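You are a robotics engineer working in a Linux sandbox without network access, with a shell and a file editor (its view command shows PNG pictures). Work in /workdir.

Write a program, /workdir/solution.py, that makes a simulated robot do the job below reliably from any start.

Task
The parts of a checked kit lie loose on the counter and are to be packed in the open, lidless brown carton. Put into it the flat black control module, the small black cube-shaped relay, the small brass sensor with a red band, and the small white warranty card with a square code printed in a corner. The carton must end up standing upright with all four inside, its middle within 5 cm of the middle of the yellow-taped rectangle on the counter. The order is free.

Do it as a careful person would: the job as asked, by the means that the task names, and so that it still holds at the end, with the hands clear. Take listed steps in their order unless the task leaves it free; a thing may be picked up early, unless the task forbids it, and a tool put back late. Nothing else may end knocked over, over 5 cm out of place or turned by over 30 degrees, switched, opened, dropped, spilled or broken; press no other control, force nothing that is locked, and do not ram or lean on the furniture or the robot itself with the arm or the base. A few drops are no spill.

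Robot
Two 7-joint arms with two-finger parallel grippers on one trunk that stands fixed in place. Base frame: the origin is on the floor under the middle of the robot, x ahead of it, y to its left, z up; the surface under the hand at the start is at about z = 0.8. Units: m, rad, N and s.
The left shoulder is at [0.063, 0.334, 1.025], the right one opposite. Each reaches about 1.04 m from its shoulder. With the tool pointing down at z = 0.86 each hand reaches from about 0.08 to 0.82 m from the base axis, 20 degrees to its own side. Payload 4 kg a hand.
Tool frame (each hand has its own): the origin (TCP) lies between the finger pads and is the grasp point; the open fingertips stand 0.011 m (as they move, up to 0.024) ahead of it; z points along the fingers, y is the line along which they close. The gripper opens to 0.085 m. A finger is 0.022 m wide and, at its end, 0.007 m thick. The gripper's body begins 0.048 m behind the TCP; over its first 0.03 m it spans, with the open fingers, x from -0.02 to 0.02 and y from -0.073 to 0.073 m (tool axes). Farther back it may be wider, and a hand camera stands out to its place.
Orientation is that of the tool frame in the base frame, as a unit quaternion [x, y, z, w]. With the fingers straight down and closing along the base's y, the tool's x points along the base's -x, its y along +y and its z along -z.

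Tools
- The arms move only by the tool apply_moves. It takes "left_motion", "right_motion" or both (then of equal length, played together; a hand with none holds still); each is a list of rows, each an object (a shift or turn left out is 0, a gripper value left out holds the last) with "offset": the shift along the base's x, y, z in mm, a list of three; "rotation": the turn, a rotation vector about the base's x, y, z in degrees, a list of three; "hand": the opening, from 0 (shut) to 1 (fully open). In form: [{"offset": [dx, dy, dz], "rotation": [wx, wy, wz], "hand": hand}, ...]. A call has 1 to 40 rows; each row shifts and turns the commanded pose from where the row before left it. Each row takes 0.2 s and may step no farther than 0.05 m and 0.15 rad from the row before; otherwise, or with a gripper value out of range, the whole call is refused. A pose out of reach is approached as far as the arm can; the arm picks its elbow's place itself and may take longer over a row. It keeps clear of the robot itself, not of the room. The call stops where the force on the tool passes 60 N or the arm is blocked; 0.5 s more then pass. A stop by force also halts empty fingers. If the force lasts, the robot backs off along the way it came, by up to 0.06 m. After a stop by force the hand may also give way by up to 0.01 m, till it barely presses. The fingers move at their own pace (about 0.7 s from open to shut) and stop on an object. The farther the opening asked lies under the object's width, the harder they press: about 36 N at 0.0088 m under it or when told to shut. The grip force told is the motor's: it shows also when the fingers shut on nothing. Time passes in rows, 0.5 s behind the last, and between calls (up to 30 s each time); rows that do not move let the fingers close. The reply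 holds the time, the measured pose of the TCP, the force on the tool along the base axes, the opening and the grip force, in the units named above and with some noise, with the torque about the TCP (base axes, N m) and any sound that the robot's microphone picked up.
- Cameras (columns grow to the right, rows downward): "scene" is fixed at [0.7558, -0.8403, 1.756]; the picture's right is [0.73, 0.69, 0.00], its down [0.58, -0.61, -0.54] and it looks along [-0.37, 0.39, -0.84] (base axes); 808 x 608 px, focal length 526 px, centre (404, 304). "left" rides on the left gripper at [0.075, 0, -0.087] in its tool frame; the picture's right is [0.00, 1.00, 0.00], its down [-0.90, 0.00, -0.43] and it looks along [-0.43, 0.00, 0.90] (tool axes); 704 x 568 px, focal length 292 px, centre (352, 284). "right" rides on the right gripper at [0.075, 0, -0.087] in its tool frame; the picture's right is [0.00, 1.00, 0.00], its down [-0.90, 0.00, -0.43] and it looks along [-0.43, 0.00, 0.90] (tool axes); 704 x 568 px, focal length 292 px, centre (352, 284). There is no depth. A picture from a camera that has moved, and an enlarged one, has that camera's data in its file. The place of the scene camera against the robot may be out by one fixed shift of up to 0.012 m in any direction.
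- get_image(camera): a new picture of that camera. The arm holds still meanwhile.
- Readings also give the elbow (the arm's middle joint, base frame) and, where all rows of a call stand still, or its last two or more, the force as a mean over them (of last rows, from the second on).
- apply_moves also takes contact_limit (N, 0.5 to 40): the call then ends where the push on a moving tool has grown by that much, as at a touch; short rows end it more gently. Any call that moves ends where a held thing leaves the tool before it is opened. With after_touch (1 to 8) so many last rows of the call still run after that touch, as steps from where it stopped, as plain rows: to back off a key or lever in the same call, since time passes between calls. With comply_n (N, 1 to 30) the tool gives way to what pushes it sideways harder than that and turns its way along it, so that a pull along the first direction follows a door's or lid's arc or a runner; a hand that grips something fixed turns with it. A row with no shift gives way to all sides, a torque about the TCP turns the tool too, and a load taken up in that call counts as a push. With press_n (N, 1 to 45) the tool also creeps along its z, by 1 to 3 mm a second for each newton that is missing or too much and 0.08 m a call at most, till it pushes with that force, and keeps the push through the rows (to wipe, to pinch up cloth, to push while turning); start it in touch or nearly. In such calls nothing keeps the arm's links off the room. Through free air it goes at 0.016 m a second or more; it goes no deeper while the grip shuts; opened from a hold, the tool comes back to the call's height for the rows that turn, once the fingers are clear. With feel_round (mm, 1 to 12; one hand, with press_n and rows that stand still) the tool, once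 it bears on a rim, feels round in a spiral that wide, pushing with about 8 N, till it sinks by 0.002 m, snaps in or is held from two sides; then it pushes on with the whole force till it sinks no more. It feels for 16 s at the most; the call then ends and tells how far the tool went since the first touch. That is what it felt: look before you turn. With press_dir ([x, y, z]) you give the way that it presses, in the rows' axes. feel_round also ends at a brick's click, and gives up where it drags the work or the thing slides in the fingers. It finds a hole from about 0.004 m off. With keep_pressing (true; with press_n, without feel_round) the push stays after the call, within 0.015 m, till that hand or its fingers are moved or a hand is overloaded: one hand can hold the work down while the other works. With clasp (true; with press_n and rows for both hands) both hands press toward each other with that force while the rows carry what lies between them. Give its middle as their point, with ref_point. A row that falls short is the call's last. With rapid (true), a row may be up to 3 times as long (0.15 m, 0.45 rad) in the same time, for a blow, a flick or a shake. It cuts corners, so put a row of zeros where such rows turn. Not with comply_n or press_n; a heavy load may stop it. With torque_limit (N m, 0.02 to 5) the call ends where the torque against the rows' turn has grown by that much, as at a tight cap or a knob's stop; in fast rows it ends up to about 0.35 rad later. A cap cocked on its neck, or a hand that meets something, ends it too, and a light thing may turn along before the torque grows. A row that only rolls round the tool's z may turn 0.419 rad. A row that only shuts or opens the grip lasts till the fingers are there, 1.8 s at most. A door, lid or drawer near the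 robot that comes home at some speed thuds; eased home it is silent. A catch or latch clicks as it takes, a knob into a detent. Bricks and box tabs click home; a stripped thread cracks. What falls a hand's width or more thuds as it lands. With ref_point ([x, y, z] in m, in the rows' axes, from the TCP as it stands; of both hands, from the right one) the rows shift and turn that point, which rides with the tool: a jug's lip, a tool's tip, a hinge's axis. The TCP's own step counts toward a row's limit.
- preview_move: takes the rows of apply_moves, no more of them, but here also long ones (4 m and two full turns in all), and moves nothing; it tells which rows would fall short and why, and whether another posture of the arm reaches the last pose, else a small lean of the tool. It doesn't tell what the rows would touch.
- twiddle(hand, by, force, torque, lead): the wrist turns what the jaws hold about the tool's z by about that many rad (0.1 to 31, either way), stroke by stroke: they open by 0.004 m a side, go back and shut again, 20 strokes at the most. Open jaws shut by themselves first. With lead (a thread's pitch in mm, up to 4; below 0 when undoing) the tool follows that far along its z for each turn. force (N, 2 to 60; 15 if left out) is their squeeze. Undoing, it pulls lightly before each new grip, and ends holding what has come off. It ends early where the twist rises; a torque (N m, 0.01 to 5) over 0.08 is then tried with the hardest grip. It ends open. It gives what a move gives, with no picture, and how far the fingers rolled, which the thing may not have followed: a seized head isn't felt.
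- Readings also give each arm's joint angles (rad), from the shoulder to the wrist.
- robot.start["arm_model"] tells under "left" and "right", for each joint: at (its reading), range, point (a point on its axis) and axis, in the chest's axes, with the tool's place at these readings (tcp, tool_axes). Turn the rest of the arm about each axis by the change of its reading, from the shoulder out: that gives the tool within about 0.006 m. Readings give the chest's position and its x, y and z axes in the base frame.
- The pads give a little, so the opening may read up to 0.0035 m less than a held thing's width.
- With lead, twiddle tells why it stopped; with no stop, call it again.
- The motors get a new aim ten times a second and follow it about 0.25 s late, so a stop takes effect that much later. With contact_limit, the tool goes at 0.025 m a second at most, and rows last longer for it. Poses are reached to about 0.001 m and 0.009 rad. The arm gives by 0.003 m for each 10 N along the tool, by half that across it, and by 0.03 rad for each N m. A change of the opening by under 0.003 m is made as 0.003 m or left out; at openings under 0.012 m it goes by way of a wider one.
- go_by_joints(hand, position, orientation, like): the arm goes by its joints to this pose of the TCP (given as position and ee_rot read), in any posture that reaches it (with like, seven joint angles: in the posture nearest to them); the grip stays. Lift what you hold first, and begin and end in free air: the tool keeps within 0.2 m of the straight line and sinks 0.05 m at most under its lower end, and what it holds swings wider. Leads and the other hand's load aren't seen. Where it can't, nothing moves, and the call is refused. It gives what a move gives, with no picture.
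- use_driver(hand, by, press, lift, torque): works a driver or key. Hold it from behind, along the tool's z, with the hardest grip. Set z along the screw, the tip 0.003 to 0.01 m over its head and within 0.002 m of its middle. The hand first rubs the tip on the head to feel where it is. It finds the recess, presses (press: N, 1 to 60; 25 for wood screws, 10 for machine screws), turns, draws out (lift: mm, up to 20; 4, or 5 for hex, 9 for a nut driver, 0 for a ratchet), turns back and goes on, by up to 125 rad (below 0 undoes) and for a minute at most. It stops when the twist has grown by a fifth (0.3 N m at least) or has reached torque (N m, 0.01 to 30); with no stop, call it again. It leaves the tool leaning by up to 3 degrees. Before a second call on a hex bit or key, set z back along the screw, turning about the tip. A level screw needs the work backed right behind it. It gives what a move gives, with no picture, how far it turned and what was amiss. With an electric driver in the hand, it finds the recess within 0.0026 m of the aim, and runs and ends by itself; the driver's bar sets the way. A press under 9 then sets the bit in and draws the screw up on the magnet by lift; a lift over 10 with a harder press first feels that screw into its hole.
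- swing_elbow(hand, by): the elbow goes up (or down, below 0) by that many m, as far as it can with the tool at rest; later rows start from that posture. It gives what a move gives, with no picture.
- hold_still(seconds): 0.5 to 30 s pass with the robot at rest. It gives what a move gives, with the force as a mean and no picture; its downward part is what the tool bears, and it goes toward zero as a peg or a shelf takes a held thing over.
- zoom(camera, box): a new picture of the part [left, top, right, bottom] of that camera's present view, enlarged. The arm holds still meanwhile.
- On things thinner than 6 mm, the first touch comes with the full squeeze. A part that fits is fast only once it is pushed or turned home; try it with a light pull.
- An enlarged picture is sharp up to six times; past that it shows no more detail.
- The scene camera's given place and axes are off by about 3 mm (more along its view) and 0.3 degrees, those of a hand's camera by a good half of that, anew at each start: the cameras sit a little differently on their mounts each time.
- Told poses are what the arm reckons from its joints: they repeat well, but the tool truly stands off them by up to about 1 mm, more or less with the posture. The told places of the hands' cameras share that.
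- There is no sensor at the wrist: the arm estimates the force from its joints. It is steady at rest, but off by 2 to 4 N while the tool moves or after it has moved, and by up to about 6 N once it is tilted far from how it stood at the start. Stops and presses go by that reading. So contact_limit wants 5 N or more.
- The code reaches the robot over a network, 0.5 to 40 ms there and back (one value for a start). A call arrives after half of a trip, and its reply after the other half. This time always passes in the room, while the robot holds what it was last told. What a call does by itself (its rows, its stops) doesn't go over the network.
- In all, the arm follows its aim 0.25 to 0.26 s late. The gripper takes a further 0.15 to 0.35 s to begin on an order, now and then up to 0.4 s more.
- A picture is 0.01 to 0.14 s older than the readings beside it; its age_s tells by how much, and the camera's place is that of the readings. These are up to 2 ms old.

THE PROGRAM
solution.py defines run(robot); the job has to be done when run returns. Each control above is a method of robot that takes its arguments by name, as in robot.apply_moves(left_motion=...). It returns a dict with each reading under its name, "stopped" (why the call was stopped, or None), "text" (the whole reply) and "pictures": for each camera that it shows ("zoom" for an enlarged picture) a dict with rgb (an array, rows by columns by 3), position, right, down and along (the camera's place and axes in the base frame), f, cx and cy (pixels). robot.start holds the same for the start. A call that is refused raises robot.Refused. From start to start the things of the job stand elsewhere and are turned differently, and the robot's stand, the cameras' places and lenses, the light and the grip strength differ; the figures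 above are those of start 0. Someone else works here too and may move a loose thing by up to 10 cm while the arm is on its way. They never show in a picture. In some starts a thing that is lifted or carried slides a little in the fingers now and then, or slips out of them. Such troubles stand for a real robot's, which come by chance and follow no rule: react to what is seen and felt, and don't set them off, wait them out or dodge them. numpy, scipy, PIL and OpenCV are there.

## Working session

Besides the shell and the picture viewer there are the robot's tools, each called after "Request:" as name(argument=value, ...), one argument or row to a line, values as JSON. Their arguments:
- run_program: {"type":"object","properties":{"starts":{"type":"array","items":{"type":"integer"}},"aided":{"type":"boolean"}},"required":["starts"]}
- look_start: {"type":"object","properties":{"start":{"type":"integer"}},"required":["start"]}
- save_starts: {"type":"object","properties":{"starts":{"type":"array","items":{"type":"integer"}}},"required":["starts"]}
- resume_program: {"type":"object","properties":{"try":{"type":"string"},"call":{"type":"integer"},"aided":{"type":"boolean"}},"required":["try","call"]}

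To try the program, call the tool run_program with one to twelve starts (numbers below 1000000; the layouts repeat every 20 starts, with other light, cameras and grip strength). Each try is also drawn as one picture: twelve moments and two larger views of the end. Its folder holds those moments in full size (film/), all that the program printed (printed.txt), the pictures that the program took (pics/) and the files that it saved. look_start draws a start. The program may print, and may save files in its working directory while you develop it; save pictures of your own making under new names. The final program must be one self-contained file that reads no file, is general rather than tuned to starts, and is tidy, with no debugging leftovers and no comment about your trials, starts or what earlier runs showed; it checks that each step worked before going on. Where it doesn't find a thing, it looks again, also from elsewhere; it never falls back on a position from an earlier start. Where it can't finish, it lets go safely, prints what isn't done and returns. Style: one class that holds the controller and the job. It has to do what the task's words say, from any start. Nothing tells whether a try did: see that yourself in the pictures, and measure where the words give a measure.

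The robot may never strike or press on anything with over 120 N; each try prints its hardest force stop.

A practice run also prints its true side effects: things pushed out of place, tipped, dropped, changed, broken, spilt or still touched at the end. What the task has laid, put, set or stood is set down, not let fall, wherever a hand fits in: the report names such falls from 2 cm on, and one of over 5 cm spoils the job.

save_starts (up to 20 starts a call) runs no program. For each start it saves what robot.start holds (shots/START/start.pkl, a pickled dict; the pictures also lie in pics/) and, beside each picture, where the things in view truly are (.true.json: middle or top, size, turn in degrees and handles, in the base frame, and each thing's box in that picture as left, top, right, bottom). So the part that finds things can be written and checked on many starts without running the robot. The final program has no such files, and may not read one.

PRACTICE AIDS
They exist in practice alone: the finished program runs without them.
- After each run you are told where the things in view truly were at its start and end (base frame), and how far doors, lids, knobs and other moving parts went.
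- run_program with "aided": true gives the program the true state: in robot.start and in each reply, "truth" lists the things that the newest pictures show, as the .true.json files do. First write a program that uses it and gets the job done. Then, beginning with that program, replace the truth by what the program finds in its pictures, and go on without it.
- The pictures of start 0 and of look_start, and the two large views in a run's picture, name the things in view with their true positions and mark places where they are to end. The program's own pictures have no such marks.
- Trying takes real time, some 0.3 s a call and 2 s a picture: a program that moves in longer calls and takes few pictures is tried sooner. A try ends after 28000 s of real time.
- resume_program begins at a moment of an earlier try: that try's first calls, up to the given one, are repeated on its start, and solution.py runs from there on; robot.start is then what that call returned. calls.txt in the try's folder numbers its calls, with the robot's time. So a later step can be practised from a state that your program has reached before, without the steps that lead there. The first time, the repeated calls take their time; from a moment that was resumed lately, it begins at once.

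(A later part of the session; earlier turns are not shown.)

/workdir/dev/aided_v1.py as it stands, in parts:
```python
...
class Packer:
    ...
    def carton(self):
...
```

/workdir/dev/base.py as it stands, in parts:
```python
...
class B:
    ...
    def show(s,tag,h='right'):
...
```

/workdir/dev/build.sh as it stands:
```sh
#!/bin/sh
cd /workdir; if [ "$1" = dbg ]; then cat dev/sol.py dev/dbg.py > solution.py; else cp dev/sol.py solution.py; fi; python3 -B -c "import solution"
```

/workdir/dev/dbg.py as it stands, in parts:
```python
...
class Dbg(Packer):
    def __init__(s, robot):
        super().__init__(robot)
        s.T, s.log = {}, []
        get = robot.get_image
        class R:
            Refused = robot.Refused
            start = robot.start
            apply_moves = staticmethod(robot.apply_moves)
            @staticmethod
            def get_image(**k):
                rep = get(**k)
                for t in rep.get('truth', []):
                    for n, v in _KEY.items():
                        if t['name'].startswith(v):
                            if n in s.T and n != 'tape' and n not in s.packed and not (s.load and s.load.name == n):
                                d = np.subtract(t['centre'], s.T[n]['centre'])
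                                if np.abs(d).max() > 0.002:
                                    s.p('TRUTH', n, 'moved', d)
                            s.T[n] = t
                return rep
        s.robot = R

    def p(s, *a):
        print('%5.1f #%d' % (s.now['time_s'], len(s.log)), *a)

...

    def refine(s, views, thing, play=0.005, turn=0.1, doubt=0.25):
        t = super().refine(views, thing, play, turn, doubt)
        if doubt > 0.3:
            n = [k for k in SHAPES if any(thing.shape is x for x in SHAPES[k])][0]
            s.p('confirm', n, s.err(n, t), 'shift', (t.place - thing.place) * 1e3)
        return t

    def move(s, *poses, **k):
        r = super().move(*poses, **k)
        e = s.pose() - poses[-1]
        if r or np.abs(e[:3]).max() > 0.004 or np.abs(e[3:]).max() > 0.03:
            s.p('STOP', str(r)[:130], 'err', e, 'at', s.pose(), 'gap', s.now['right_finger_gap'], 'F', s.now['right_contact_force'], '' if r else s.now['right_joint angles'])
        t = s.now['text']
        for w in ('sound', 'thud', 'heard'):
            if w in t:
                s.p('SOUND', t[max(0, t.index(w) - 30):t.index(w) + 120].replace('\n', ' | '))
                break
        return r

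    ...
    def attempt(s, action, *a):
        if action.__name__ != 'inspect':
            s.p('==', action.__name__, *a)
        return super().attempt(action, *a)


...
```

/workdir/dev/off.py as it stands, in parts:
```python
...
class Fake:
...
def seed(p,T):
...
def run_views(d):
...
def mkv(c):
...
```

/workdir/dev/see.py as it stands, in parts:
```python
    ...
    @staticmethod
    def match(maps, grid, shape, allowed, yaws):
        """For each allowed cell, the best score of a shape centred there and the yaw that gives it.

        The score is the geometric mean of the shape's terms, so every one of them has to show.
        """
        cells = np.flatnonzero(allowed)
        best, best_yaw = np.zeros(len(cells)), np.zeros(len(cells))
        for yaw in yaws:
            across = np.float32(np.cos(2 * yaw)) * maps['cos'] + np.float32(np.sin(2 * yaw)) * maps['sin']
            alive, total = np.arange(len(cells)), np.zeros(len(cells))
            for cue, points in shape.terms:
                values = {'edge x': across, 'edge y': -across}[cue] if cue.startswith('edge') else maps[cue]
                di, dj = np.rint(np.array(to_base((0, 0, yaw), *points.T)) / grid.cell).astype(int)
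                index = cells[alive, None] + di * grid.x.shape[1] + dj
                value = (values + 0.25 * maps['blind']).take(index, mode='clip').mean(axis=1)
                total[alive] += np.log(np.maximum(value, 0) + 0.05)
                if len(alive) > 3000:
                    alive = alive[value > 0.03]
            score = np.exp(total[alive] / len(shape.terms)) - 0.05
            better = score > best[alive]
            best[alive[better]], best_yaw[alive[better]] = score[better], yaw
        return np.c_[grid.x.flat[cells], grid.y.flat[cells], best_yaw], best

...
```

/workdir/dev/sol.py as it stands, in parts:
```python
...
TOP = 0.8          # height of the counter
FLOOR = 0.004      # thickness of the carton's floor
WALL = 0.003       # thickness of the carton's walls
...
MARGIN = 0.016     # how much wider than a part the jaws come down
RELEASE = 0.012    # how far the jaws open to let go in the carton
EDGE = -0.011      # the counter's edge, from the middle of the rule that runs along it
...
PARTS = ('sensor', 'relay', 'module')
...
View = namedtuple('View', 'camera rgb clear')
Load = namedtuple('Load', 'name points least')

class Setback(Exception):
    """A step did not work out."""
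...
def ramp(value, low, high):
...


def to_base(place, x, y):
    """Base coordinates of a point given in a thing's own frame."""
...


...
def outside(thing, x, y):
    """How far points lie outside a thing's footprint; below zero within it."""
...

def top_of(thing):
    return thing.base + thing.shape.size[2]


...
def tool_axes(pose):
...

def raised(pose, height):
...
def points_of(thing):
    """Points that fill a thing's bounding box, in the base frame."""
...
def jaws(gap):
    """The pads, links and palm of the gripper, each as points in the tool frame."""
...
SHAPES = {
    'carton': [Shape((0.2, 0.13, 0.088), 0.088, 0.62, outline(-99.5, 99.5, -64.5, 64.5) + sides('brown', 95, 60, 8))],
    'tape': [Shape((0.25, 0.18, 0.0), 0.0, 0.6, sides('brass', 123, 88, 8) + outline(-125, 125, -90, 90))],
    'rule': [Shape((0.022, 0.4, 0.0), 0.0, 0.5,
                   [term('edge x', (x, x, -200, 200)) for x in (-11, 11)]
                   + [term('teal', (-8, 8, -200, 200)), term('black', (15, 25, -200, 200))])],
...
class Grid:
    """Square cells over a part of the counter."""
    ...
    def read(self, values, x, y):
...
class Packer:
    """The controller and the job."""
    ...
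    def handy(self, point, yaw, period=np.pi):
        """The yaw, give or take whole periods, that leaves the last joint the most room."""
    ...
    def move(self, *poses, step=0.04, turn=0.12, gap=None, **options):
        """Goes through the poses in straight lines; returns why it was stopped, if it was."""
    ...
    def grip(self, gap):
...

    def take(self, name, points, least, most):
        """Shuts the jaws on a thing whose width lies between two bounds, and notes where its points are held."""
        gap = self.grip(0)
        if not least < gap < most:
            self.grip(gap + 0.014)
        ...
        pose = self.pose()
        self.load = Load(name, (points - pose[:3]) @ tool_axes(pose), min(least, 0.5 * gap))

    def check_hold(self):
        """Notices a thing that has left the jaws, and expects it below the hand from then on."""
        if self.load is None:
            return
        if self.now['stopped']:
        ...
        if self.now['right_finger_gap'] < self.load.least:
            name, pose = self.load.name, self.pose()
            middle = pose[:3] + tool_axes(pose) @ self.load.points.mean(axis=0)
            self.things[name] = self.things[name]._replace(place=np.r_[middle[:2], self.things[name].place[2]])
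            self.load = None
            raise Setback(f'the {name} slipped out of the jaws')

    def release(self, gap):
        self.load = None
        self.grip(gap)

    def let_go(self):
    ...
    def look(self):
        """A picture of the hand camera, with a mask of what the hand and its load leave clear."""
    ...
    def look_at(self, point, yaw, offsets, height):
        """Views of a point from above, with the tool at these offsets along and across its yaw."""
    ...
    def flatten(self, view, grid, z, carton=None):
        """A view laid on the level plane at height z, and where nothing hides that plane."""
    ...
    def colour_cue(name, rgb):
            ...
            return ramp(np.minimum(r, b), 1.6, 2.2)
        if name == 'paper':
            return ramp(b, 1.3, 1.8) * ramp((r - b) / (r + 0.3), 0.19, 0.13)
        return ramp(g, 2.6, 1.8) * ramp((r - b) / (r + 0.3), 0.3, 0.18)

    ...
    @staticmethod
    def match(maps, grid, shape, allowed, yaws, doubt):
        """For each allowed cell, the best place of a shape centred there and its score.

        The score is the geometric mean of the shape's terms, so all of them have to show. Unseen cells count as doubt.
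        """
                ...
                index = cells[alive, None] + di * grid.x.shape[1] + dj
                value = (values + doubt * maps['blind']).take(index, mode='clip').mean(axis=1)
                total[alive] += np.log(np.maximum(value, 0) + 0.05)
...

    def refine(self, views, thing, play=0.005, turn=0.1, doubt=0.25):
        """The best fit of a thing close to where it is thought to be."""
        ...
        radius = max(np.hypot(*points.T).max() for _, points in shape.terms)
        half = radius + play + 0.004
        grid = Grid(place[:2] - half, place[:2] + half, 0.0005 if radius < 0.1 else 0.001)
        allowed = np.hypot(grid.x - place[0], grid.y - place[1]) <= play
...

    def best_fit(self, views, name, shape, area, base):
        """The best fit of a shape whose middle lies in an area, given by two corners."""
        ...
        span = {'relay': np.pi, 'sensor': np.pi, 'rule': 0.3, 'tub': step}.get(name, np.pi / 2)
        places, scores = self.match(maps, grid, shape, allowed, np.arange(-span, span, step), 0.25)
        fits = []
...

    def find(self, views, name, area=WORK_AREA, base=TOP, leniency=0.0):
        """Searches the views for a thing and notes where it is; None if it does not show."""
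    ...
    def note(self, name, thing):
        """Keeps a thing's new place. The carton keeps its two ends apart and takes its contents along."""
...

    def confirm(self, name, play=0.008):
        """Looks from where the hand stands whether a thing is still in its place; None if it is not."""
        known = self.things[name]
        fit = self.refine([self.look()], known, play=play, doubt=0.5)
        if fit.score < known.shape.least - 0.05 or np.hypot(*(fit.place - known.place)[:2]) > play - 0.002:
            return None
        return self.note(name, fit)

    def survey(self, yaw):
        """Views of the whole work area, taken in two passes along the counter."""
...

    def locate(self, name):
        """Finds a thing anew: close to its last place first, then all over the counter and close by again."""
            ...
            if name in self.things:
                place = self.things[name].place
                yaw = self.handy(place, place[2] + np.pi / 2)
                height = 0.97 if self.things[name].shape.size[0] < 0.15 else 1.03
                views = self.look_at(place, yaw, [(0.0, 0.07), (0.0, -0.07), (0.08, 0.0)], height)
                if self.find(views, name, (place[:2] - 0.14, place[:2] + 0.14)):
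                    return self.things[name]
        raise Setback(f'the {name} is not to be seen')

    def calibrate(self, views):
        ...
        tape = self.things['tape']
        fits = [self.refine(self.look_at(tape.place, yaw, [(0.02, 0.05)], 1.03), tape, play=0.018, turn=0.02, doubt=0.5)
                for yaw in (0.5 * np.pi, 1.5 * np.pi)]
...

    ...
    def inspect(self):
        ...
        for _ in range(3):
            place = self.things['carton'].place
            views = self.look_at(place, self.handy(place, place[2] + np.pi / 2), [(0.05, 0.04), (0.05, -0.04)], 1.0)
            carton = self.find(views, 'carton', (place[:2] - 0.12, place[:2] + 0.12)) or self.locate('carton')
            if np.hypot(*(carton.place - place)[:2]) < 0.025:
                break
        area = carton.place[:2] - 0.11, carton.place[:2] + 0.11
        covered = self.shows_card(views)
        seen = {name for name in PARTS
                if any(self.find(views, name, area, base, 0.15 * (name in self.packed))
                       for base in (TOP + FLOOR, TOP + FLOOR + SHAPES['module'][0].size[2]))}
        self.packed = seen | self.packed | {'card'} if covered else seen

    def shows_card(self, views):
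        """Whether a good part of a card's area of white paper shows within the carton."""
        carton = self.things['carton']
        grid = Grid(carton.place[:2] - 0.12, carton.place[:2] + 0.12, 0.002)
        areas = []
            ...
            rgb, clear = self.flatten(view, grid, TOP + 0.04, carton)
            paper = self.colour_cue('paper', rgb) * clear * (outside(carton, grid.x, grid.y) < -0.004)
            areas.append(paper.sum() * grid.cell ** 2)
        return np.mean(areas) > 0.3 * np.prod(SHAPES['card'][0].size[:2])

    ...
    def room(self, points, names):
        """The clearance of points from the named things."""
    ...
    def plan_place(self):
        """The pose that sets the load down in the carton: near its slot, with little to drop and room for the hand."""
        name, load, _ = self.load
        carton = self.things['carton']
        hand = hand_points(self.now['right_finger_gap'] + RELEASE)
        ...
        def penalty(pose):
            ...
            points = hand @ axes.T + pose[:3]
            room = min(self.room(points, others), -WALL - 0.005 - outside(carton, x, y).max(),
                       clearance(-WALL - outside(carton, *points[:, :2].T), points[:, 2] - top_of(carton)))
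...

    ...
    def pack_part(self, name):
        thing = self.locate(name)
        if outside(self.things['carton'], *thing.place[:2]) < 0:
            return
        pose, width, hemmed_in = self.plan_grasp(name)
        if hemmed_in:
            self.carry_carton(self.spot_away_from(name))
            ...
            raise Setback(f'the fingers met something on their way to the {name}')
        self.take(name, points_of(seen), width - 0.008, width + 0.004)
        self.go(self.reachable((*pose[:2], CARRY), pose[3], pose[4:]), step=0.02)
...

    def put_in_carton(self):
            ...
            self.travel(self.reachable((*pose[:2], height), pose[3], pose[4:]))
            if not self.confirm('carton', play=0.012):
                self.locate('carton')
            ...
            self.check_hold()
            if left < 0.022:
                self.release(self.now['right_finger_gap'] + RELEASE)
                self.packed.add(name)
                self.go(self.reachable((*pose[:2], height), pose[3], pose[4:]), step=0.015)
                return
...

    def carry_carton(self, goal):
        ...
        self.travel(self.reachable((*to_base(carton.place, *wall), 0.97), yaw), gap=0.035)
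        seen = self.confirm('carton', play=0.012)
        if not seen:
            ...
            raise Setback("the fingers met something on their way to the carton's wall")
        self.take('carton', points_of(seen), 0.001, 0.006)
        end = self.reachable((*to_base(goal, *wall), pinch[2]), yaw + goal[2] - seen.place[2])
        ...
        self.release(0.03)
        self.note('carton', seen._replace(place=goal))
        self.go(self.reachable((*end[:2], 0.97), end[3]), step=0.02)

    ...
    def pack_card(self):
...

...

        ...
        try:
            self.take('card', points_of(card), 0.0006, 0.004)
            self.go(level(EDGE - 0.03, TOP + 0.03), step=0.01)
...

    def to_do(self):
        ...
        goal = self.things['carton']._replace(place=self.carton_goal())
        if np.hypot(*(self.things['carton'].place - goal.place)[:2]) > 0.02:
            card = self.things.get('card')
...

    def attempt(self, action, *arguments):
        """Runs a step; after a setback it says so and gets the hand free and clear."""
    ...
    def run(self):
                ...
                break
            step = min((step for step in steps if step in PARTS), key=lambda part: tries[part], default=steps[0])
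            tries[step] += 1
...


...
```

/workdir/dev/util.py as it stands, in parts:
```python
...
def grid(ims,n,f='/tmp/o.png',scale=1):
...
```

View /tmp/o.png

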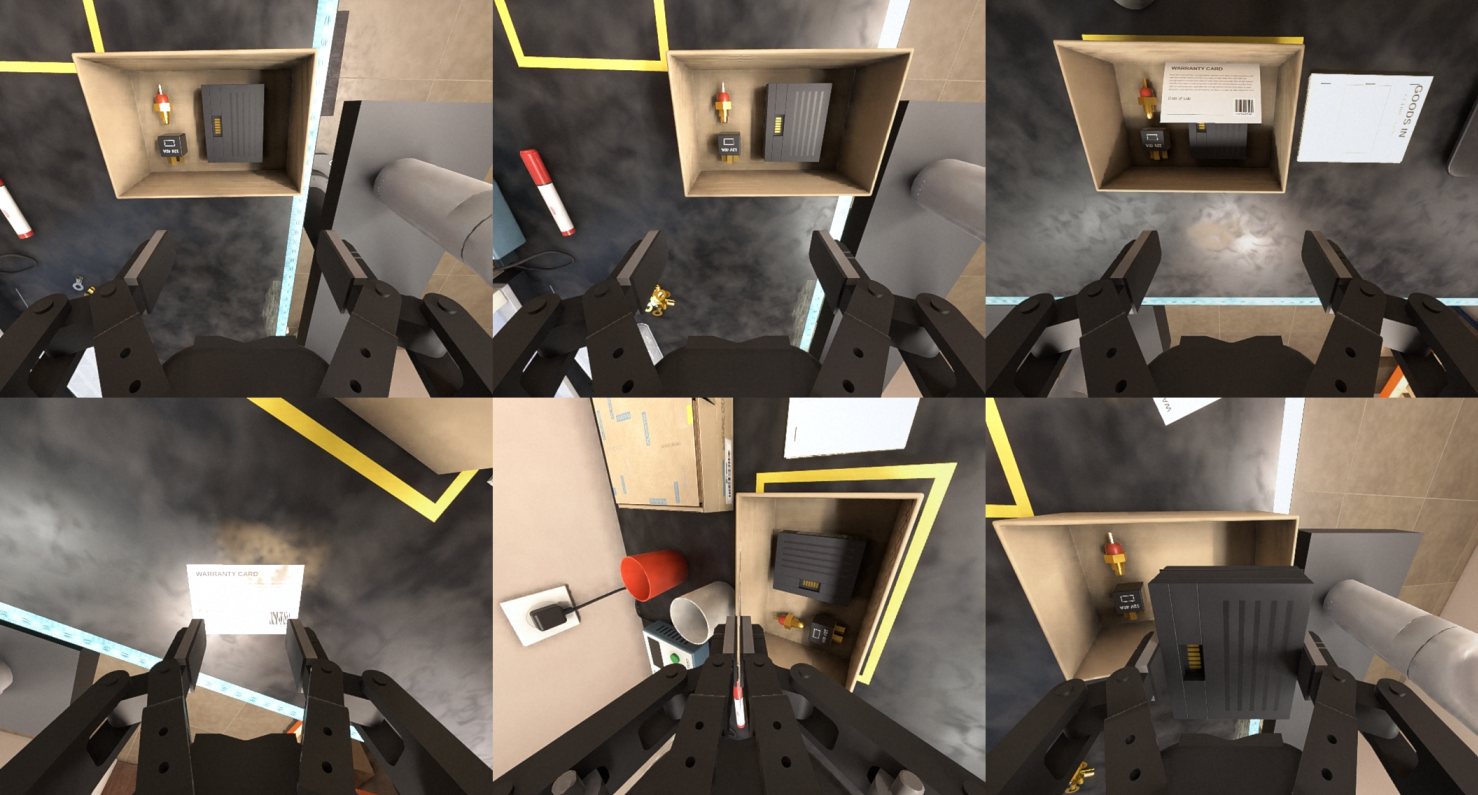

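```bash
cd /workdir; cat > dev/edit.py <<'E'
def edit(pairs,f='/workdir/dev/sol.py'):
    s=open(f).read()
    for a,b in pairs:
        assert s.count(a)==1,(s.count(a),a)
        s=s.replace(a,b)
    open(f,'w').write(s)
E
cat > /tmp/e.py <<'E'
exec(open('/workdir/dev/edit.py').read())
edit([
("""        if name == 'paper':
            return ramp(b, 1.3, 1.8) * ramp((r - b) / (r + 0.3), 0.19, 0.13)
""",""),
('''        """Whether a good part of a card's area of white paper shows within the carton."""''','''        """Whether a good part of a card's area shows in the carton, both paler and brighter than the cardboard."""'''),
("""            paper = self.colour_cue('paper', rgb) * clear * (outside(carton, grid.x, grid.y) < -0.004)
            areas.append(paper.sum() * grid.cell ** 2)
""","""            within = rgb[clear & (outside(carton, grid.x, grid.y) < -0.004)]
            brown = self.colour_cue('brown', within) > 0.8
            cardboard = np.median(within[brown, 2]) if brown.any() else 1
            areas.append(np.sum(~brown & (within[:, 2] > 1.35 * cardboard)) * grid.cell ** 2)
"""),
("""        covered = self.shows_card(views)
        seen = {name for name in PARTS
                if any(self.find(views, name, area, base, 0.15 * (name in self.packed))
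                       for base in (TOP + FLOOR, TOP + FLOOR + SHAPES['module'][0].size[2]))}
        self.packed = seen | self.packed | {'card'} if covered else seen
""","""        covered = self.packed | {'card'} if self.shows_card(views) else set()
        self.packed = covered | {name for name in set(PARTS) - covered
                                 if any(self.find(views, name, area, base, 0.13 * (name in self.packed))
                                        for base in (TOP + FLOOR, TOP + FLOOR + SHAPES['module'][0].size[2]))}
"""),
('''        """Notices a thing that has left the jaws, and expects it below the hand from then on."""''','''        """Notices a thing that has left the jaws."""'''),
("""            name, pose = self.load.name, self.pose()
            middle = pose[:3] + tool_axes(pose) @ self.load.points.mean(axis=0)
            self.things[name] = self.things[name]._replace(place=np.r_[middle[:2], self.things[name].place[2]])
            self.load = None
            raise Setback(f'the {name} slipped out of the jaws')

    def release(self, gap):
        self.load = None
        self.grip(gap)
""","""            raise Setback(f'the {self.unload()} slipped out of the jaws')

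    def unload(self):
        \"\"\"Expects the load below the hand from now on, and returns its name.\"\"\"
        name, points, yaw, _ = self.load
        pose, thing = self.pose(), self.things[name]
        middle = pose[:3] + tool_axes(pose) @ points.mean(axis=0)
        self.note(name, thing._replace(place=np.r_[middle[:2], pose[3] + yaw]))
        self.load = None
        return name

    def release(self, gap):
        self.unload()
        self.grip(gap)
"""),
("Load = namedtuple('Load', 'name points least')","Load = namedtuple('Load', 'name points yaw least')"),
("""    def take(self, name, points, least, most):
        \"\"\"Shuts the jaws on a thing whose width lies between two bounds, and notes where its points are held.\"\"\"""",
"""    def take(self, name, thing, least, most):
        \"\"\"Shuts the jaws on a thing whose width lies between two bounds, and notes how it lies in the tool frame.\"\"\""""),
("""        self.load = Load(name, (points - pose[:3]) @ tool_axes(pose), min(least, 0.5 * gap))""",
"""        points = (points_of(thing) - pose[:3]) @ tool_axes(pose)
        self.load = Load(name, points, thing.place[2] - pose[3], min(least, 0.5 * gap))"""),
("self.take(name, points_of(seen), width","self.take(name, seen, width"),
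("self.take('carton', points_of(seen),","self.take('carton', seen,"),
("self.take('card', points_of(card),","self.take('card', card,"),
("        name, load, _ = self.load\n","        name, load = self.load.name, self.load.points\n"),
("""        self.note('carton', seen._replace(place=goal))
""",""),
("""        if fit.score < known.shape.least - 0.05 or np.hypot(*(fit.place - known.place)[:2]) > play - 0.002:
            return None
        return self.note(name, fit)
""","""        stayed = fit.score > known.shape.least - 0.1 and np.hypot(*(fit.place - known.place)[:2]) < play - 0.002
        return fit if stayed else None
"""),
("""                self.locate('carton')
                continue
            pose = self.plan_place()
""","""                self.locate('carton')
                continue
"""),
("""            if left < 0.022:
                self.release(""","""            if left < 0.022:
                if name != 'card':
                    self.move(raised(self.pose(), 0.001 + 0.008 * np.hypot(*pose[4:])))
                self.release("""),
("room = min(self.room(points, others), -WALL","room = min(self.room(points, others) + 0.004, -WALL"),
("RELEASE = 0.012 ","RELEASE = 0.011 "),
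("""*thing.place[:2]) < 0:
            return
""","""*thing.place[:2]) < 0:
            self.packed.add(name)
            return
"""),
("key=lambda part: tries[part]","key=lambda part: tries[part] // 2"),
])
edit([("""        print('%5.1f #%d' % (s.now['time_s'], len(s.log)), *a)""","""        print('%5.1f #%d' % (s.now['time_s'], len(s.log)), *a, file=s.out, flush=True)"""),
("s.T, s.log = {}, []","s.T, s.log, s.out = {}, [], open('dbg.txt', 'w')"),
("        return super().attempt(action, *a)","        r = super().attempt(action, *a)\n        if not r:\n            s.p('SETBACK')\n        return r"),
("        if r or np.abs(e[:3])","        if (r and 'changed by as much' not in r) or (not r and 'press_n' not in k) and (np.abs(e[:3])"),
("np.abs(e[3:]).max() > 0.03:\n","np.abs(e[3:]).max() > 0.03):\n"),
("        t = s.now['text']\n","        elif r:\n            s.p('touch %.1f' % (e[2] * 1e3), 'gap', s.now['right_finger_gap'])\n        t = s.now['text']\n"),
],'/workdir/dev/dbg.py')
E
python3 /tmp/e.py; dev/build.sh dbg
cat > dev/off3.py <<'E'
exec(open('/workdir/dev/off.py').read())
rng=np.random.default_rng(0)
for d in sorted(glob.glob(sys.argv[1])):
    R=run_views(d); s=d[9:]; s2=''
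    for i,c in enumerate(R):
        p=Packer(Fake()); p.counter_colour=np.float32(c['colour'])
        if c['tag'].endswith('inspect') and R[i-1]['tag'].endswith('inspect'):
            seed(p,c['truth']); ca=p.things['carton']; g=Grid(ca.place[:2]-0.12,ca.place[:2]+0.12,0.002); a=[]
            for v in (mkv(c),mkv(R[i-1])):
                rgb,cl=p.flatten(v,g,TOP+0.04,ca); w=rgb[cl&(outside(ca,g.x,g.y)<-0.004)]; br=p.colour_cue('brown',w)>0.8
                a.append(np.sum(~br&(w[:,2]>1.35*np.median(w[br,2])))*4e-6/0.007875)
            s+=' %.2f'%np.mean(a)
        if c['tag'].endswith('confirm') and len(sys.argv)>2:
            seed(p,c['truth']); n='carton' if 'carton' in c['tag'] else 'card' if 'card' in c['tag'] else min(PARTS,key=lambda k:np.hypot(*(p.things[k].place[:2]-c['pose'][:2])))
            t=p.things[n]; v=[mkv(c)]; play=0.012 if n=='carton' else 0.008
            false=[p.refine(v,t._replace(place=np.r_[to_base(t.place,*o),t.place[2]]),play,doubt=0.5).score for o in ((0.03,0),(-0.03,0),(0,0.03),(0,-0.03),(0.06,0),(-0.06,0))]
            s2+=' %s/%s %.2f|%.2f'%(n[:4],(c['load'] or '')[:3],p.refine(v,t,play,doubt=0.5).score,max(false))
    print(s,s2)
E
python3 dev/off3.py 'runs/006*' c
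```

```text
start100 0.02 0.02 0.06 0.01 0.78  sens/ 0.71|0.42 cart/sen 0.74|0.63 rela/ 0.85|0.53 cart/rel 0.68|0.59 modu/ 0.86|0.61 cart/mod 0.72|0.58 cart/ 0.83|0.56 card/ 0.64|0.47 cart/car 0.67|0.57
start101 0.02 0.02 0.06 0.00 0.95  sens/ 0.60|0.52 cart/sen 0.67|0.58 rela/ 0.87|0.28 cart/rel 0.71|0.63 modu/ 0.80|0.49 cart/mod 0.69|0.57 cart/ 0.77|0.57 card/ 0.80|0.51 cart/car 0.67|0.58
start110 0.01 0.02 0.04 0.01 0.97  sens/ 0.79|0.37 cart/sen 0.68|0.63 rela/ 0.80|0.56 cart/rel 0.74|0.63 modu/ 0.85|0.59 cart/mod 0.71|0.58 cart/ 0.80|0.68 card/ 0.75|0.52 cart/car 0.67|0.58
start119 0.00 0.00 0.00 0.01 0.00 0.95  sens/ 0.82|0.45 cart/sen 0.66|0.57 rela/ 0.88|0.24 modu/ 0.85|0.61 cart/mod 0.78|0.58 rela/ 0.77|0.48 cart/rel 0.78|0.66 cart/ 0.78|0.54 card/ 0.78|0.53 cart/car 0.67|0.57
```

```bash
cd /workdir; cat > /tmp/e.py <<'E'
exec(open('/workdir/dev/edit.py').read())
s=open('/workdir/dev/sol.py').read()
a=s.index("    def confirm("); b=s.index("    def survey(")
edit([(s[a:b],'''    def confirm(self, name):
        """Looks once more from where the hand stands: a thing has to fit its place as well as any place around it."""
        known, views = self.things[name], [self.look()]
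        fit = self.refine(views, known, play=0.008)
        rival = self.best_fit(views, name, known.shape, around(known, min(known.shape.size[0], 0.11)), known.base)
        stayed = fit.score > max(0.4, rival.score - 0.03 if rival else 0) and apart(fit, known) < 0.007
        return fit if stayed else None

'''),
("def top_of(thing):",'''def around(thing, distance):
    """The area that reaches so far from a thing's middle, as two corners."""
    return thing.place[:2] - distance, thing.place[:2] + distance


def apart(thing, other):
    return np.hypot(*(thing.place - other.place)[:2])


def top_of(thing):'''),
("if not self.confirm('carton', play=0.012):","if not self.confirm('carton'):"),
("seen = self.confirm('carton', play=0.012)","seen = self.confirm('carton')"),
("def match(maps, grid, shape, allowed, yaws, doubt):","def match(maps, grid, shape, allowed, yaws):"),
("so all of them have to show. Unseen cells count as doubt.","so all of them have to show. Unseen cells count a little."),
("(values + doubt * maps['blind'])","(values + 0.3 * maps['blind'])"),
("def refine(self, views, thing, play=0.005, turn=0.1, doubt=0.25):","def refine(self, views, thing, play=0.005, turn=0.1):"),
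("grid, shape, allowed, yaws, doubt)","grid, shape, allowed, yaws)"),
("np.arange(-span, span, step), 0.25)","np.arange(-span, span, step))"),
(", play=0.018, turn=0.02, doubt=0.5)",", play=0.018, turn=0.02)"),
("grid = Grid(place[:2] - half, place[:2] + half, 0.0005","grid = Grid(*around(thing, radius + play + 0.004), 0.0005"),
("        half = radius + play + 0.004\n",""),
("""                place = self.things[name].place
                yaw = self.handy(place, place[2] + np.pi / 2)
                height = 0.97 if self.things[name].shape.size[0] < 0.15 else 1.03
                views = self.look_at(place, yaw, [(0.0, 0.07), (0.0, -0.07), (0.08, 0.0)], height)
                if self.find(views, name, (place[:2] - 0.14, place[:2] + 0.14)):
""","""                known = self.things[name]
                yaw = self.handy(known.place, known.place[2] + np.pi / 2)
                height = 0.97 if known.shape.size[0] < 0.15 else 1.03
                views = self.look_at(known.place, yaw, [(0.0, 0.07), (0.0, -0.07), (0.08, 0.0)], height)
                if self.find(views, name, around(known, 0.14)):
"""),
("""            place = self.things['carton'].place
            views = self.look_at(place, self.handy(place, place[2] + np.pi / 2), [(0.05, 0.04), (0.05, -0.04)], 1.0)
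            carton = self.find(views, 'carton', (place[:2] - 0.12, place[:2] + 0.12)) or self.locate('carton')
            if np.hypot(*(carton.place - place)[:2]) < 0.025:
                break
        area = carton.place[:2] - 0.11, carton.place[:2] + 0.11
""","""            known = self.things['carton']
            yaw = self.handy(known.place, known.place[2] + np.pi / 2)
            views = self.look_at(known.place, yaw, [(0.05, 0.04), (0.05, -0.04)], 1.0)
            carton = self.find(views, 'carton', around(known, 0.12)) or self.locate('carton')
            if apart(carton, known) < 0.025:
                break
        area = around(carton, 0.11)
"""),
("grid = Grid(carton.place[:2] - 0.12, carton.place[:2] + 0.12, 0.002)","grid = Grid(*around(carton, 0.12), 0.002)"),
("if np.hypot(*(self.things['carton'].place - goal.place)[:2]) > 0.02:","if apart(self.things['carton'], goal) > 0.02:"),
])
edit([("""    def refine(s, views, thing, play=0.005, turn=0.1, doubt=0.25):
        t = super().refine(views, thing, play, turn, doubt)
        if doubt > 0.3:""","""    def refine(s, views, thing, play=0.005, turn=0.1):
        t = super().refine(views, thing, play, turn)
        if play > 0.006:""")],'/workdir/dev/dbg.py')
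s=open('/workdir/dev/off3.py').read()
a=s.index("            t=p.things[n]; v="); b=s.index("    print(s,s2)")
edit([(s[a:b],"""            t=p.things[n]; v=[mkv(c)]; p.look=lambda: v[0]; yes=0
            for o in ((0.03,0),(-0.03,0),(0,0.03),(0,-0.03),(0.06,0),(-0.08,0)):
                p.things[n]=t._replace(place=np.r_[to_base(t.place,*o),t.place[2]]); yes+=bool(p.confirm(n))
            p.things[n]=t; r=p.confirm(n)
            s2+=' %s/%s %.2f%s|%d'%(n[:4],(c['load'] or '')[:3],p.refine(v,t,0.008).score,'' if r else ' NO',yes)
""")],'/workdir/dev/off3.py')
E
python3 /tmp/e.py; dev/build.sh dbg; (python3 dev/off3.py 'runs/006_start10*' c &) ; python3 dev/off3.py 'runs/006_start11*' c; sleep 15
```

```text
start110 0.01 0.02 0.04 0.01 0.97  sens/ 0.79|0 cart/sen 0.54|0 rela/ 0.80|0 cart/rel 0.64|0 modu/ 0.85|0 cart/mod 0.57|0 cart/ 0.73|0 card/ 0.68|0 cart/car 0.53|0
start119 0.00 0.00 0.00 0.01 0.00 0.95  sens/ 0.82|0 cart/sen 0.51|0 rela/ 0.88|0 modu/ 0.85|0 cart/mod 0.67|0 rela/ 0.77|0 cart/rel 0.70|0 cart/ 0.73|0 card/ 0.70|0 cart/car 0.53|0
start100 0.02 0.02 0.06 0.01 0.78  sens/ 0.71|0 cart/sen 0.63|0 rela/ 0.85|0 cart/rel 0.55|0 modu/ 0.86|0 cart/mod 0.59|0 cart/ 0.76|0 card/ 0.57|0 cart/car 0.53|0
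start101 0.02 0.02 0.06 0.00 0.95  sens/ 0.60|0 cart/sen 0.53|0 rela/ 0.87|0 cart/rel 0.62|0 modu/ 0.80|0 cart/mod 0.55|0 cart/ 0.71|0 card/ 0.74|0 cart/car 0.54|0
```

Request:
run_program(
  starts=[102,103,104,105,106,107,108,109,115,116,117,118],
  aided=true,
)

```text
start 102: the program ran to its end; ended at 548 s after 371 calls; force stops 0; side effects: none; picture: runs/007_start102/film.png
truly, at the start (base frame, m): control module M 4108 middle [0.291, -0.395, 0.813], turned -168.0 degrees; open carton middle [0.472, -0.413, 0.844], turned 166.0 degrees; relay middle [0.434, -0.194, 0.813], turned -148.0 degrees; temperature sensor middle [0.485, -0.55, 0.809], turned 103.0 degrees; warranty card middle [0.37, -0.63, 0.8], its own corners [[0.313, -0.6, 0.8], [0.36, -0.694, 0.8], [0.427, -0.66, 0.8], [0.38, -0.566, 0.8]], 100% lying open; packing area top [0.595, -0.61, 0.8], turned -90.0 degrees; cable lug middle [0.56, -0.096, 0.811], turned -95.0 degrees; cable lug middle [0.561, -0.09, 0.808], turned -27.0 degrees; cable lug middle [0.575, -0.067, 0.812], turned 69.0 degrees; cable lug middle [0.572, -0.122, 0.815], turned 172.0 degrees; cable lug middle [0.568, -0.111, 0.807], turned 96.0 degrees; cable lug middle [0.566, -0.098, 0.804], turned -139.0 degrees; right catch middle [0.598, 0.042, 0.844], turned to 0.0 degrees (shut 0.0, open 110.0); cable lug middle [0.586, -0.083, 0.807], turned -44.0 degrees; cable lug middle [0.579, -0.114, 0.807], turned 95.0 degrees; cable lug middle [0.589, -0.121, 0.811], turned 127.0 degrees
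truly, at the end (base frame, m): control module M 4108 middle [0.594, -0.629, 0.817], turned 0.0 degrees; open carton middle [0.595, -0.609, 0.844], turned 90.0 degrees; relay middle [0.566, -0.554, 0.817], turned 89.0 degrees; temperature sensor middle [0.615, -0.558, 0.813], turned -92.0 degrees; warranty card middle [0.634, -0.629, 0.834], its own corners [[0.61, -0.577, 0.863], [0.61, -0.682, 0.863], [0.657, -0.682, 0.804], [0.657, -0.577, 0.804]], 66% lying open; packing area top [0.595, -0.61, 0.8], turned -90.0 degrees; weighing tub middle [0.74, -0.55, 0.843], turned -90.0 degrees; organiser lid middle [0.502, 0.337, 0.884], turned to 147.0 degrees (shut 0.0, open 140.0); goods-in pad middle [0.595, -0.82, 0.804], turned 180.0 degrees; mailer tuck flap middle [0.725, -0.799, 0.838], turned to 0.5 degrees (shut -17.0, open 90.0); open organiser middle [0.36, 0.338, 0.821], turned -90.0 degrees; mailer tab middle [0.722, -0.82, 0.85], turned to 0.0 degrees (shut 0.0, open 150.0); right catch middle [0.274, 0.264, 0.83], turned to 110.0 degrees (shut 0.0, open 110.0); tub of nuts middle [0.85, -0.59, 0.843], turned -90.0 degrees; marker pen middle [0.7, -0.32, 0.809], turned -85.0 degrees; left catch middle [0.577, 0.191, 0.844], turned to 0.0 degrees (shut 0.0, open 110.0)
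truly, parts that move: right catch turns from 0 (shut) to 110 (open) degrees: 0 at the start, 0 to 110 on the way, 110 at the end; organiser lid turns from 0 (shut) to 140 (open) degrees: 147 at the start, 147 to 147 on the way, 147 at the end; right catch turns from 0 (shut) to 110 (open) degrees: 110 at the start, 110 to 110 on the way, 110 at the end; left catch turns from 0 (shut) to 110 (open) degrees: 0 at the start, 0 to 0 on the way, 0 at the end; box lid turns from 0 (shut) to 125 (open) degrees: -0 at the start, -0 to -0 on the way, -0 at the end; organiser lid turns from 0 (shut) to 140 (open) degrees: -0 at the start, -0 to -0 on the way, -0 at the end; right catch turns from 0 (shut) to 110 (open) degrees: 0 at the start, 0 to 0 on the way, 0 at the end; organiser lid turns from 0 (shut) to 140 (open) degrees: 147 at the start, 147 to 147 on the way, 147 at the end
Setback: the module slipped out of the jaws.
Setback: the card is not to be seen.
Setback: the hand did not arrive (None).
Setback: the hand did not arrive (None).
Setback: the hand did not arrive (None).
Setback: the hand did not arrive (None).
Not done: the card is not in the carton.

start 103: the program ran to its end; ended at 269 s after 153 calls; force stops 0; side effects: none; picture: runs/007_start103/film.png
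truly, at the start (base frame, m): control module M 4108 middle [0.428, -0.027, 0.813], turned -124.0 degrees; open carton middle [0.45, -0.34, 0.844], turned 92.0 degrees; relay middle [0.682, -0.347, 0.813], turned -3.0 degrees; temperature sensor middle [0.607, -0.218, 0.809], turned -111.0 degrees; warranty card middle [0.47, -0.63, 0.8], its own corners [[0.413, -0.6, 0.8], [0.46, -0.694, 0.8], [0.527, -0.66, 0.8], [0.48, -0.566, 0.8]], 100% lying open; packing area top [0.695, -0.61, 0.8], turned -90.0 degrees; cable lug middle [0.66, -0.096, 0.811], turned -95.0 degrees; cable lug middle [0.661, -0.09, 0.808], turned -27.0 degrees; cable lug middle [0.675, -0.067, 0.812], turned 69.0 degrees; cable lug middle [0.672, -0.121, 0.815], turned 172.0 degrees; cable lug middle [0.668, -0.111, 0.807], turned 96.0 degrees; cable lug middle [0.666, -0.098, 0.804], turned -139.0 degrees; right catch middle [0.698, 0.042, 0.844], turned to 0.0 degrees (shut 0.0, open 110.0); cable lug middle [0.686, -0.083, 0.807], turned -44.0 degrees; cable lug middle [0.679, -0.114, 0.807], turned 95.0 degrees; cable lug middle [0.689, -0.121, 0.811], turned 127.0 degrees
truly, at the end (base frame, m): control module M 4108 middle [0.695, -0.631, 0.817], turned -180.0 degrees; open carton middle [0.695, -0.61, 0.844], turned 90.0 degrees; relay middle [0.668, -0.559, 0.817], turned 91.0 degrees; temperature sensor middle [0.724, -0.557, 0.813], turned -90.0 degrees; warranty card middle [0.718, -0.631, 0.83], its own corners [[0.682, -0.578, 0.83], [0.68, -0.683, 0.83], [0.755, -0.685, 0.83], [0.757, -0.58, 0.83]], 100% lying open; packing area top [0.695, -0.61, 0.8], turned -90.0 degrees; weighing tub middle [0.84, -0.55, 0.843], turned -90.0 degrees; goods-in pad middle [0.695, -0.82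, 0.804], turned 180.0 degrees; right catch middle [0.374, 0.264, 0.83], turned to 110.0 degrees (shut 0.0, open 110.0); mailer tuck flap middle [0.825, -0.799, 0.838], turned to 0.5 degrees (shut -17.0, open 90.0); organiser lid middle [0.602, 0.337, 0.884], turned to 147.0 degrees (shut 0.0, open 140.0); mailer tab middle [0.822, -0.82, 0.85], turned to 0.0 degrees (shut 0.0, open 150.0); open organiser middle [0.46, 0.338, 0.821], turned -90.0 degrees; tub of nuts middle [0.95, -0.59, 0.843], turned -90.0 degrees; test button middle [0.924, -0.418, 0.855], slid to -0.0 (shut 0.0, open 0.003); marker pen middle [0.8, -0.32, 0.809], turned -85.0 degrees
truly, parts that move: right catch turns from 0 (shut) to 110 (open) degrees: 0 at the start, 0 to 110 on the way, 110 at the end; organiser lid turns from 0 (shut) to 140 (open) degrees: 147 at the start, -0 to 147 on the way, 147 at the end; left catch turns from 0 (shut) to 110 (open) degrees: 0 at the start, 0 to 110 on the way, 0 at the end; mailer tab turns from 0 (shut) to 150 (open) degrees: 0 at the start, 0 to 0 on the way, 0 at the end; mailer tuck flap turns from -17 (shut) to 90 (open) degrees: 0.5 at the start, 0.5 to 0.5 on the way, 0.5 at the end; mailer lid turns from 0 (shut) to 125 (open) degrees: -0 at the start, -0 to -0 on the way, -0 at the end; test button slides from 0 (shut) to 3 (open) mm: -0 at the start, -0 to -0 on the way, -0 at the end; tester power switch turns from 0 (shut) to 44 (open) degrees: 0 at the start, 0 to 0 on the way, 0 at the end
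All four are in the carton, and it stands in the rectangle.

start 104: the program ran to its end; ended at 657 s after 468 calls; force stops 0; side effects: none; picture: runs/007_start104/film.png
truly, at the start (base frame, m): control module M 4108 middle [0.341, -0.153, 0.813], turned 75.0 degrees; open carton middle [0.557, -0.375, 0.844], turned -15.0 degrees; relay middle [0.639, -0.177, 0.813], turned 170.0 degrees; temperature sensor middle [0.655, -0.588, 0.809], turned -61.0 degrees; warranty card middle [0.42, -0.63, 0.8], its own corners [[0.363, -0.6, 0.8], [0.41, -0.694, 0.8], [0.477, -0.66, 0.8], [0.43, -0.566, 0.8]], 100% lying open; packing area top [0.645, -0.61, 0.8], turned -90.0 degrees; cable lug middle [0.61, -0.096, 0.811], turned -95.0 degrees; cable lug middle [0.611, -0.09, 0.808], turned -27.0 degrees; cable lug middle [0.625, -0.067, 0.812], turned 69.0 degrees; cable lug middle [0.622, -0.121, 0.815], turned 172.0 degrees; cable lug middle [0.618, -0.111, 0.807], turned 96.0 degrees; cable lug middle [0.616, -0.098, 0.804], turned -139.0 degrees; cable lug middle [0.636, -0.083, 0.807], turned -44.0 degrees; cable lug middle [0.629, -0.114, 0.807], turned 95.0 degrees; cable lug middle [0.639, -0.121, 0.811], turned 127.0 degrees; right catch middle [0.648, 0.042, 0.844], turned to 0.0 degrees (shut 0.0, open 110.0)
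truly, at the end (base frame, m): control module M 4108 middle [0.644, -0.631, 0.817], turned 0.0 degrees; open carton middle [0.645, -0.611, 0.844], turned -90.0 degrees; relay middle [0.616, -0.556, 0.817], turned 90.0 degrees; temperature sensor middle [0.675, -0.557, 0.813], turned -90.0 degrees; warranty card middle [0.684, -0.635, 0.835], its own corners [[0.662, -0.582, 0.864], [0.661, -0.687, 0.864], [0.706, -0.687, 0.804], [0.706, -0.582, 0.804]], 69% lying open; packing area top [0.645, -0.61, 0.8], turned -90.0 degrees; weighing tub middle [0.79, -0.55, 0.843], turned -90.0 degrees; organiser lid middle [0.552, 0.337, 0.884], turned to 147.0 degrees (shut 0.0, open 140.0); goods-in pad middle [0.645, -0.82, 0.804], turned 180.0 degrees; right catch middle [0.324, 0.264, 0.83], turned to 110.0 degrees (shut 0.0, open 110.0); mailer tuck flap middle [0.775, -0.799, 0.838], turned to 0.5 degrees (shut -17.0, open 90.0); open organiser middle [0.41, 0.338, 0.821], turned -90.0 degrees; mailer tab middle [0.772, -0.82, 0.85], turned to 0.0 degrees (shut 0.0, open 150.0); tub of nuts middle [0.9, -0.59, 0.843], turned -90.0 degrees; test button middle [0.874, -0.418, 0.855], slid to -0.0 (shut 0.0, open 0.003); marker pen middle [0.75, -0.32, 0.809], turned -85.0 degrees
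truly, parts that move: right catch turns from 0 (shut) to 110 (open) degrees: 0 at the start, 0 to 110 on the way, 110 at the end; organiser lid turns from 0 (shut) to 140 (open) degrees: 147 at the start, -0 to 147 on the way, 147 at the end; left catch turns from 0 (shut) to 110 (open) degrees: 0 at the start, 0 to 110 on the way, 110 at the end; box lid turns from 0 (shut) to 125 (open) degrees: -0 at the start, -0 to -0 on the way, -0 at the end; mailer tab turns from 0 (shut) to 150 (open) degrees: 0 at the start, 0 to 0 on the way, 0 at the end; mailer tuck flap turns from -17 (shut) to 90 (open) degrees: 0.5 at the start, 0.5 to 0.5 on the way, 0.5 at the end; mailer lid turns from 0 (shut) to 125 (open) degrees: -0 at the start, -0 to -0 on the way, -0 at the end; test button slides from 0 (shut) to 3 (open) mm: -0 at the start, -0 to -0 on the way, -0 at the end
Setback: the card is not to be seen.
Setback: the card is not to be seen.
Setback: the card is not to be seen.
Setback: the card is not to be seen.
Setback: the card is not to be seen.
Not done: the card is not in the carton.

start 105: the program ran to its end; ended at 625 s after 468 calls; force stops 0; side effects: none; picture: runs/007_start105/film.png
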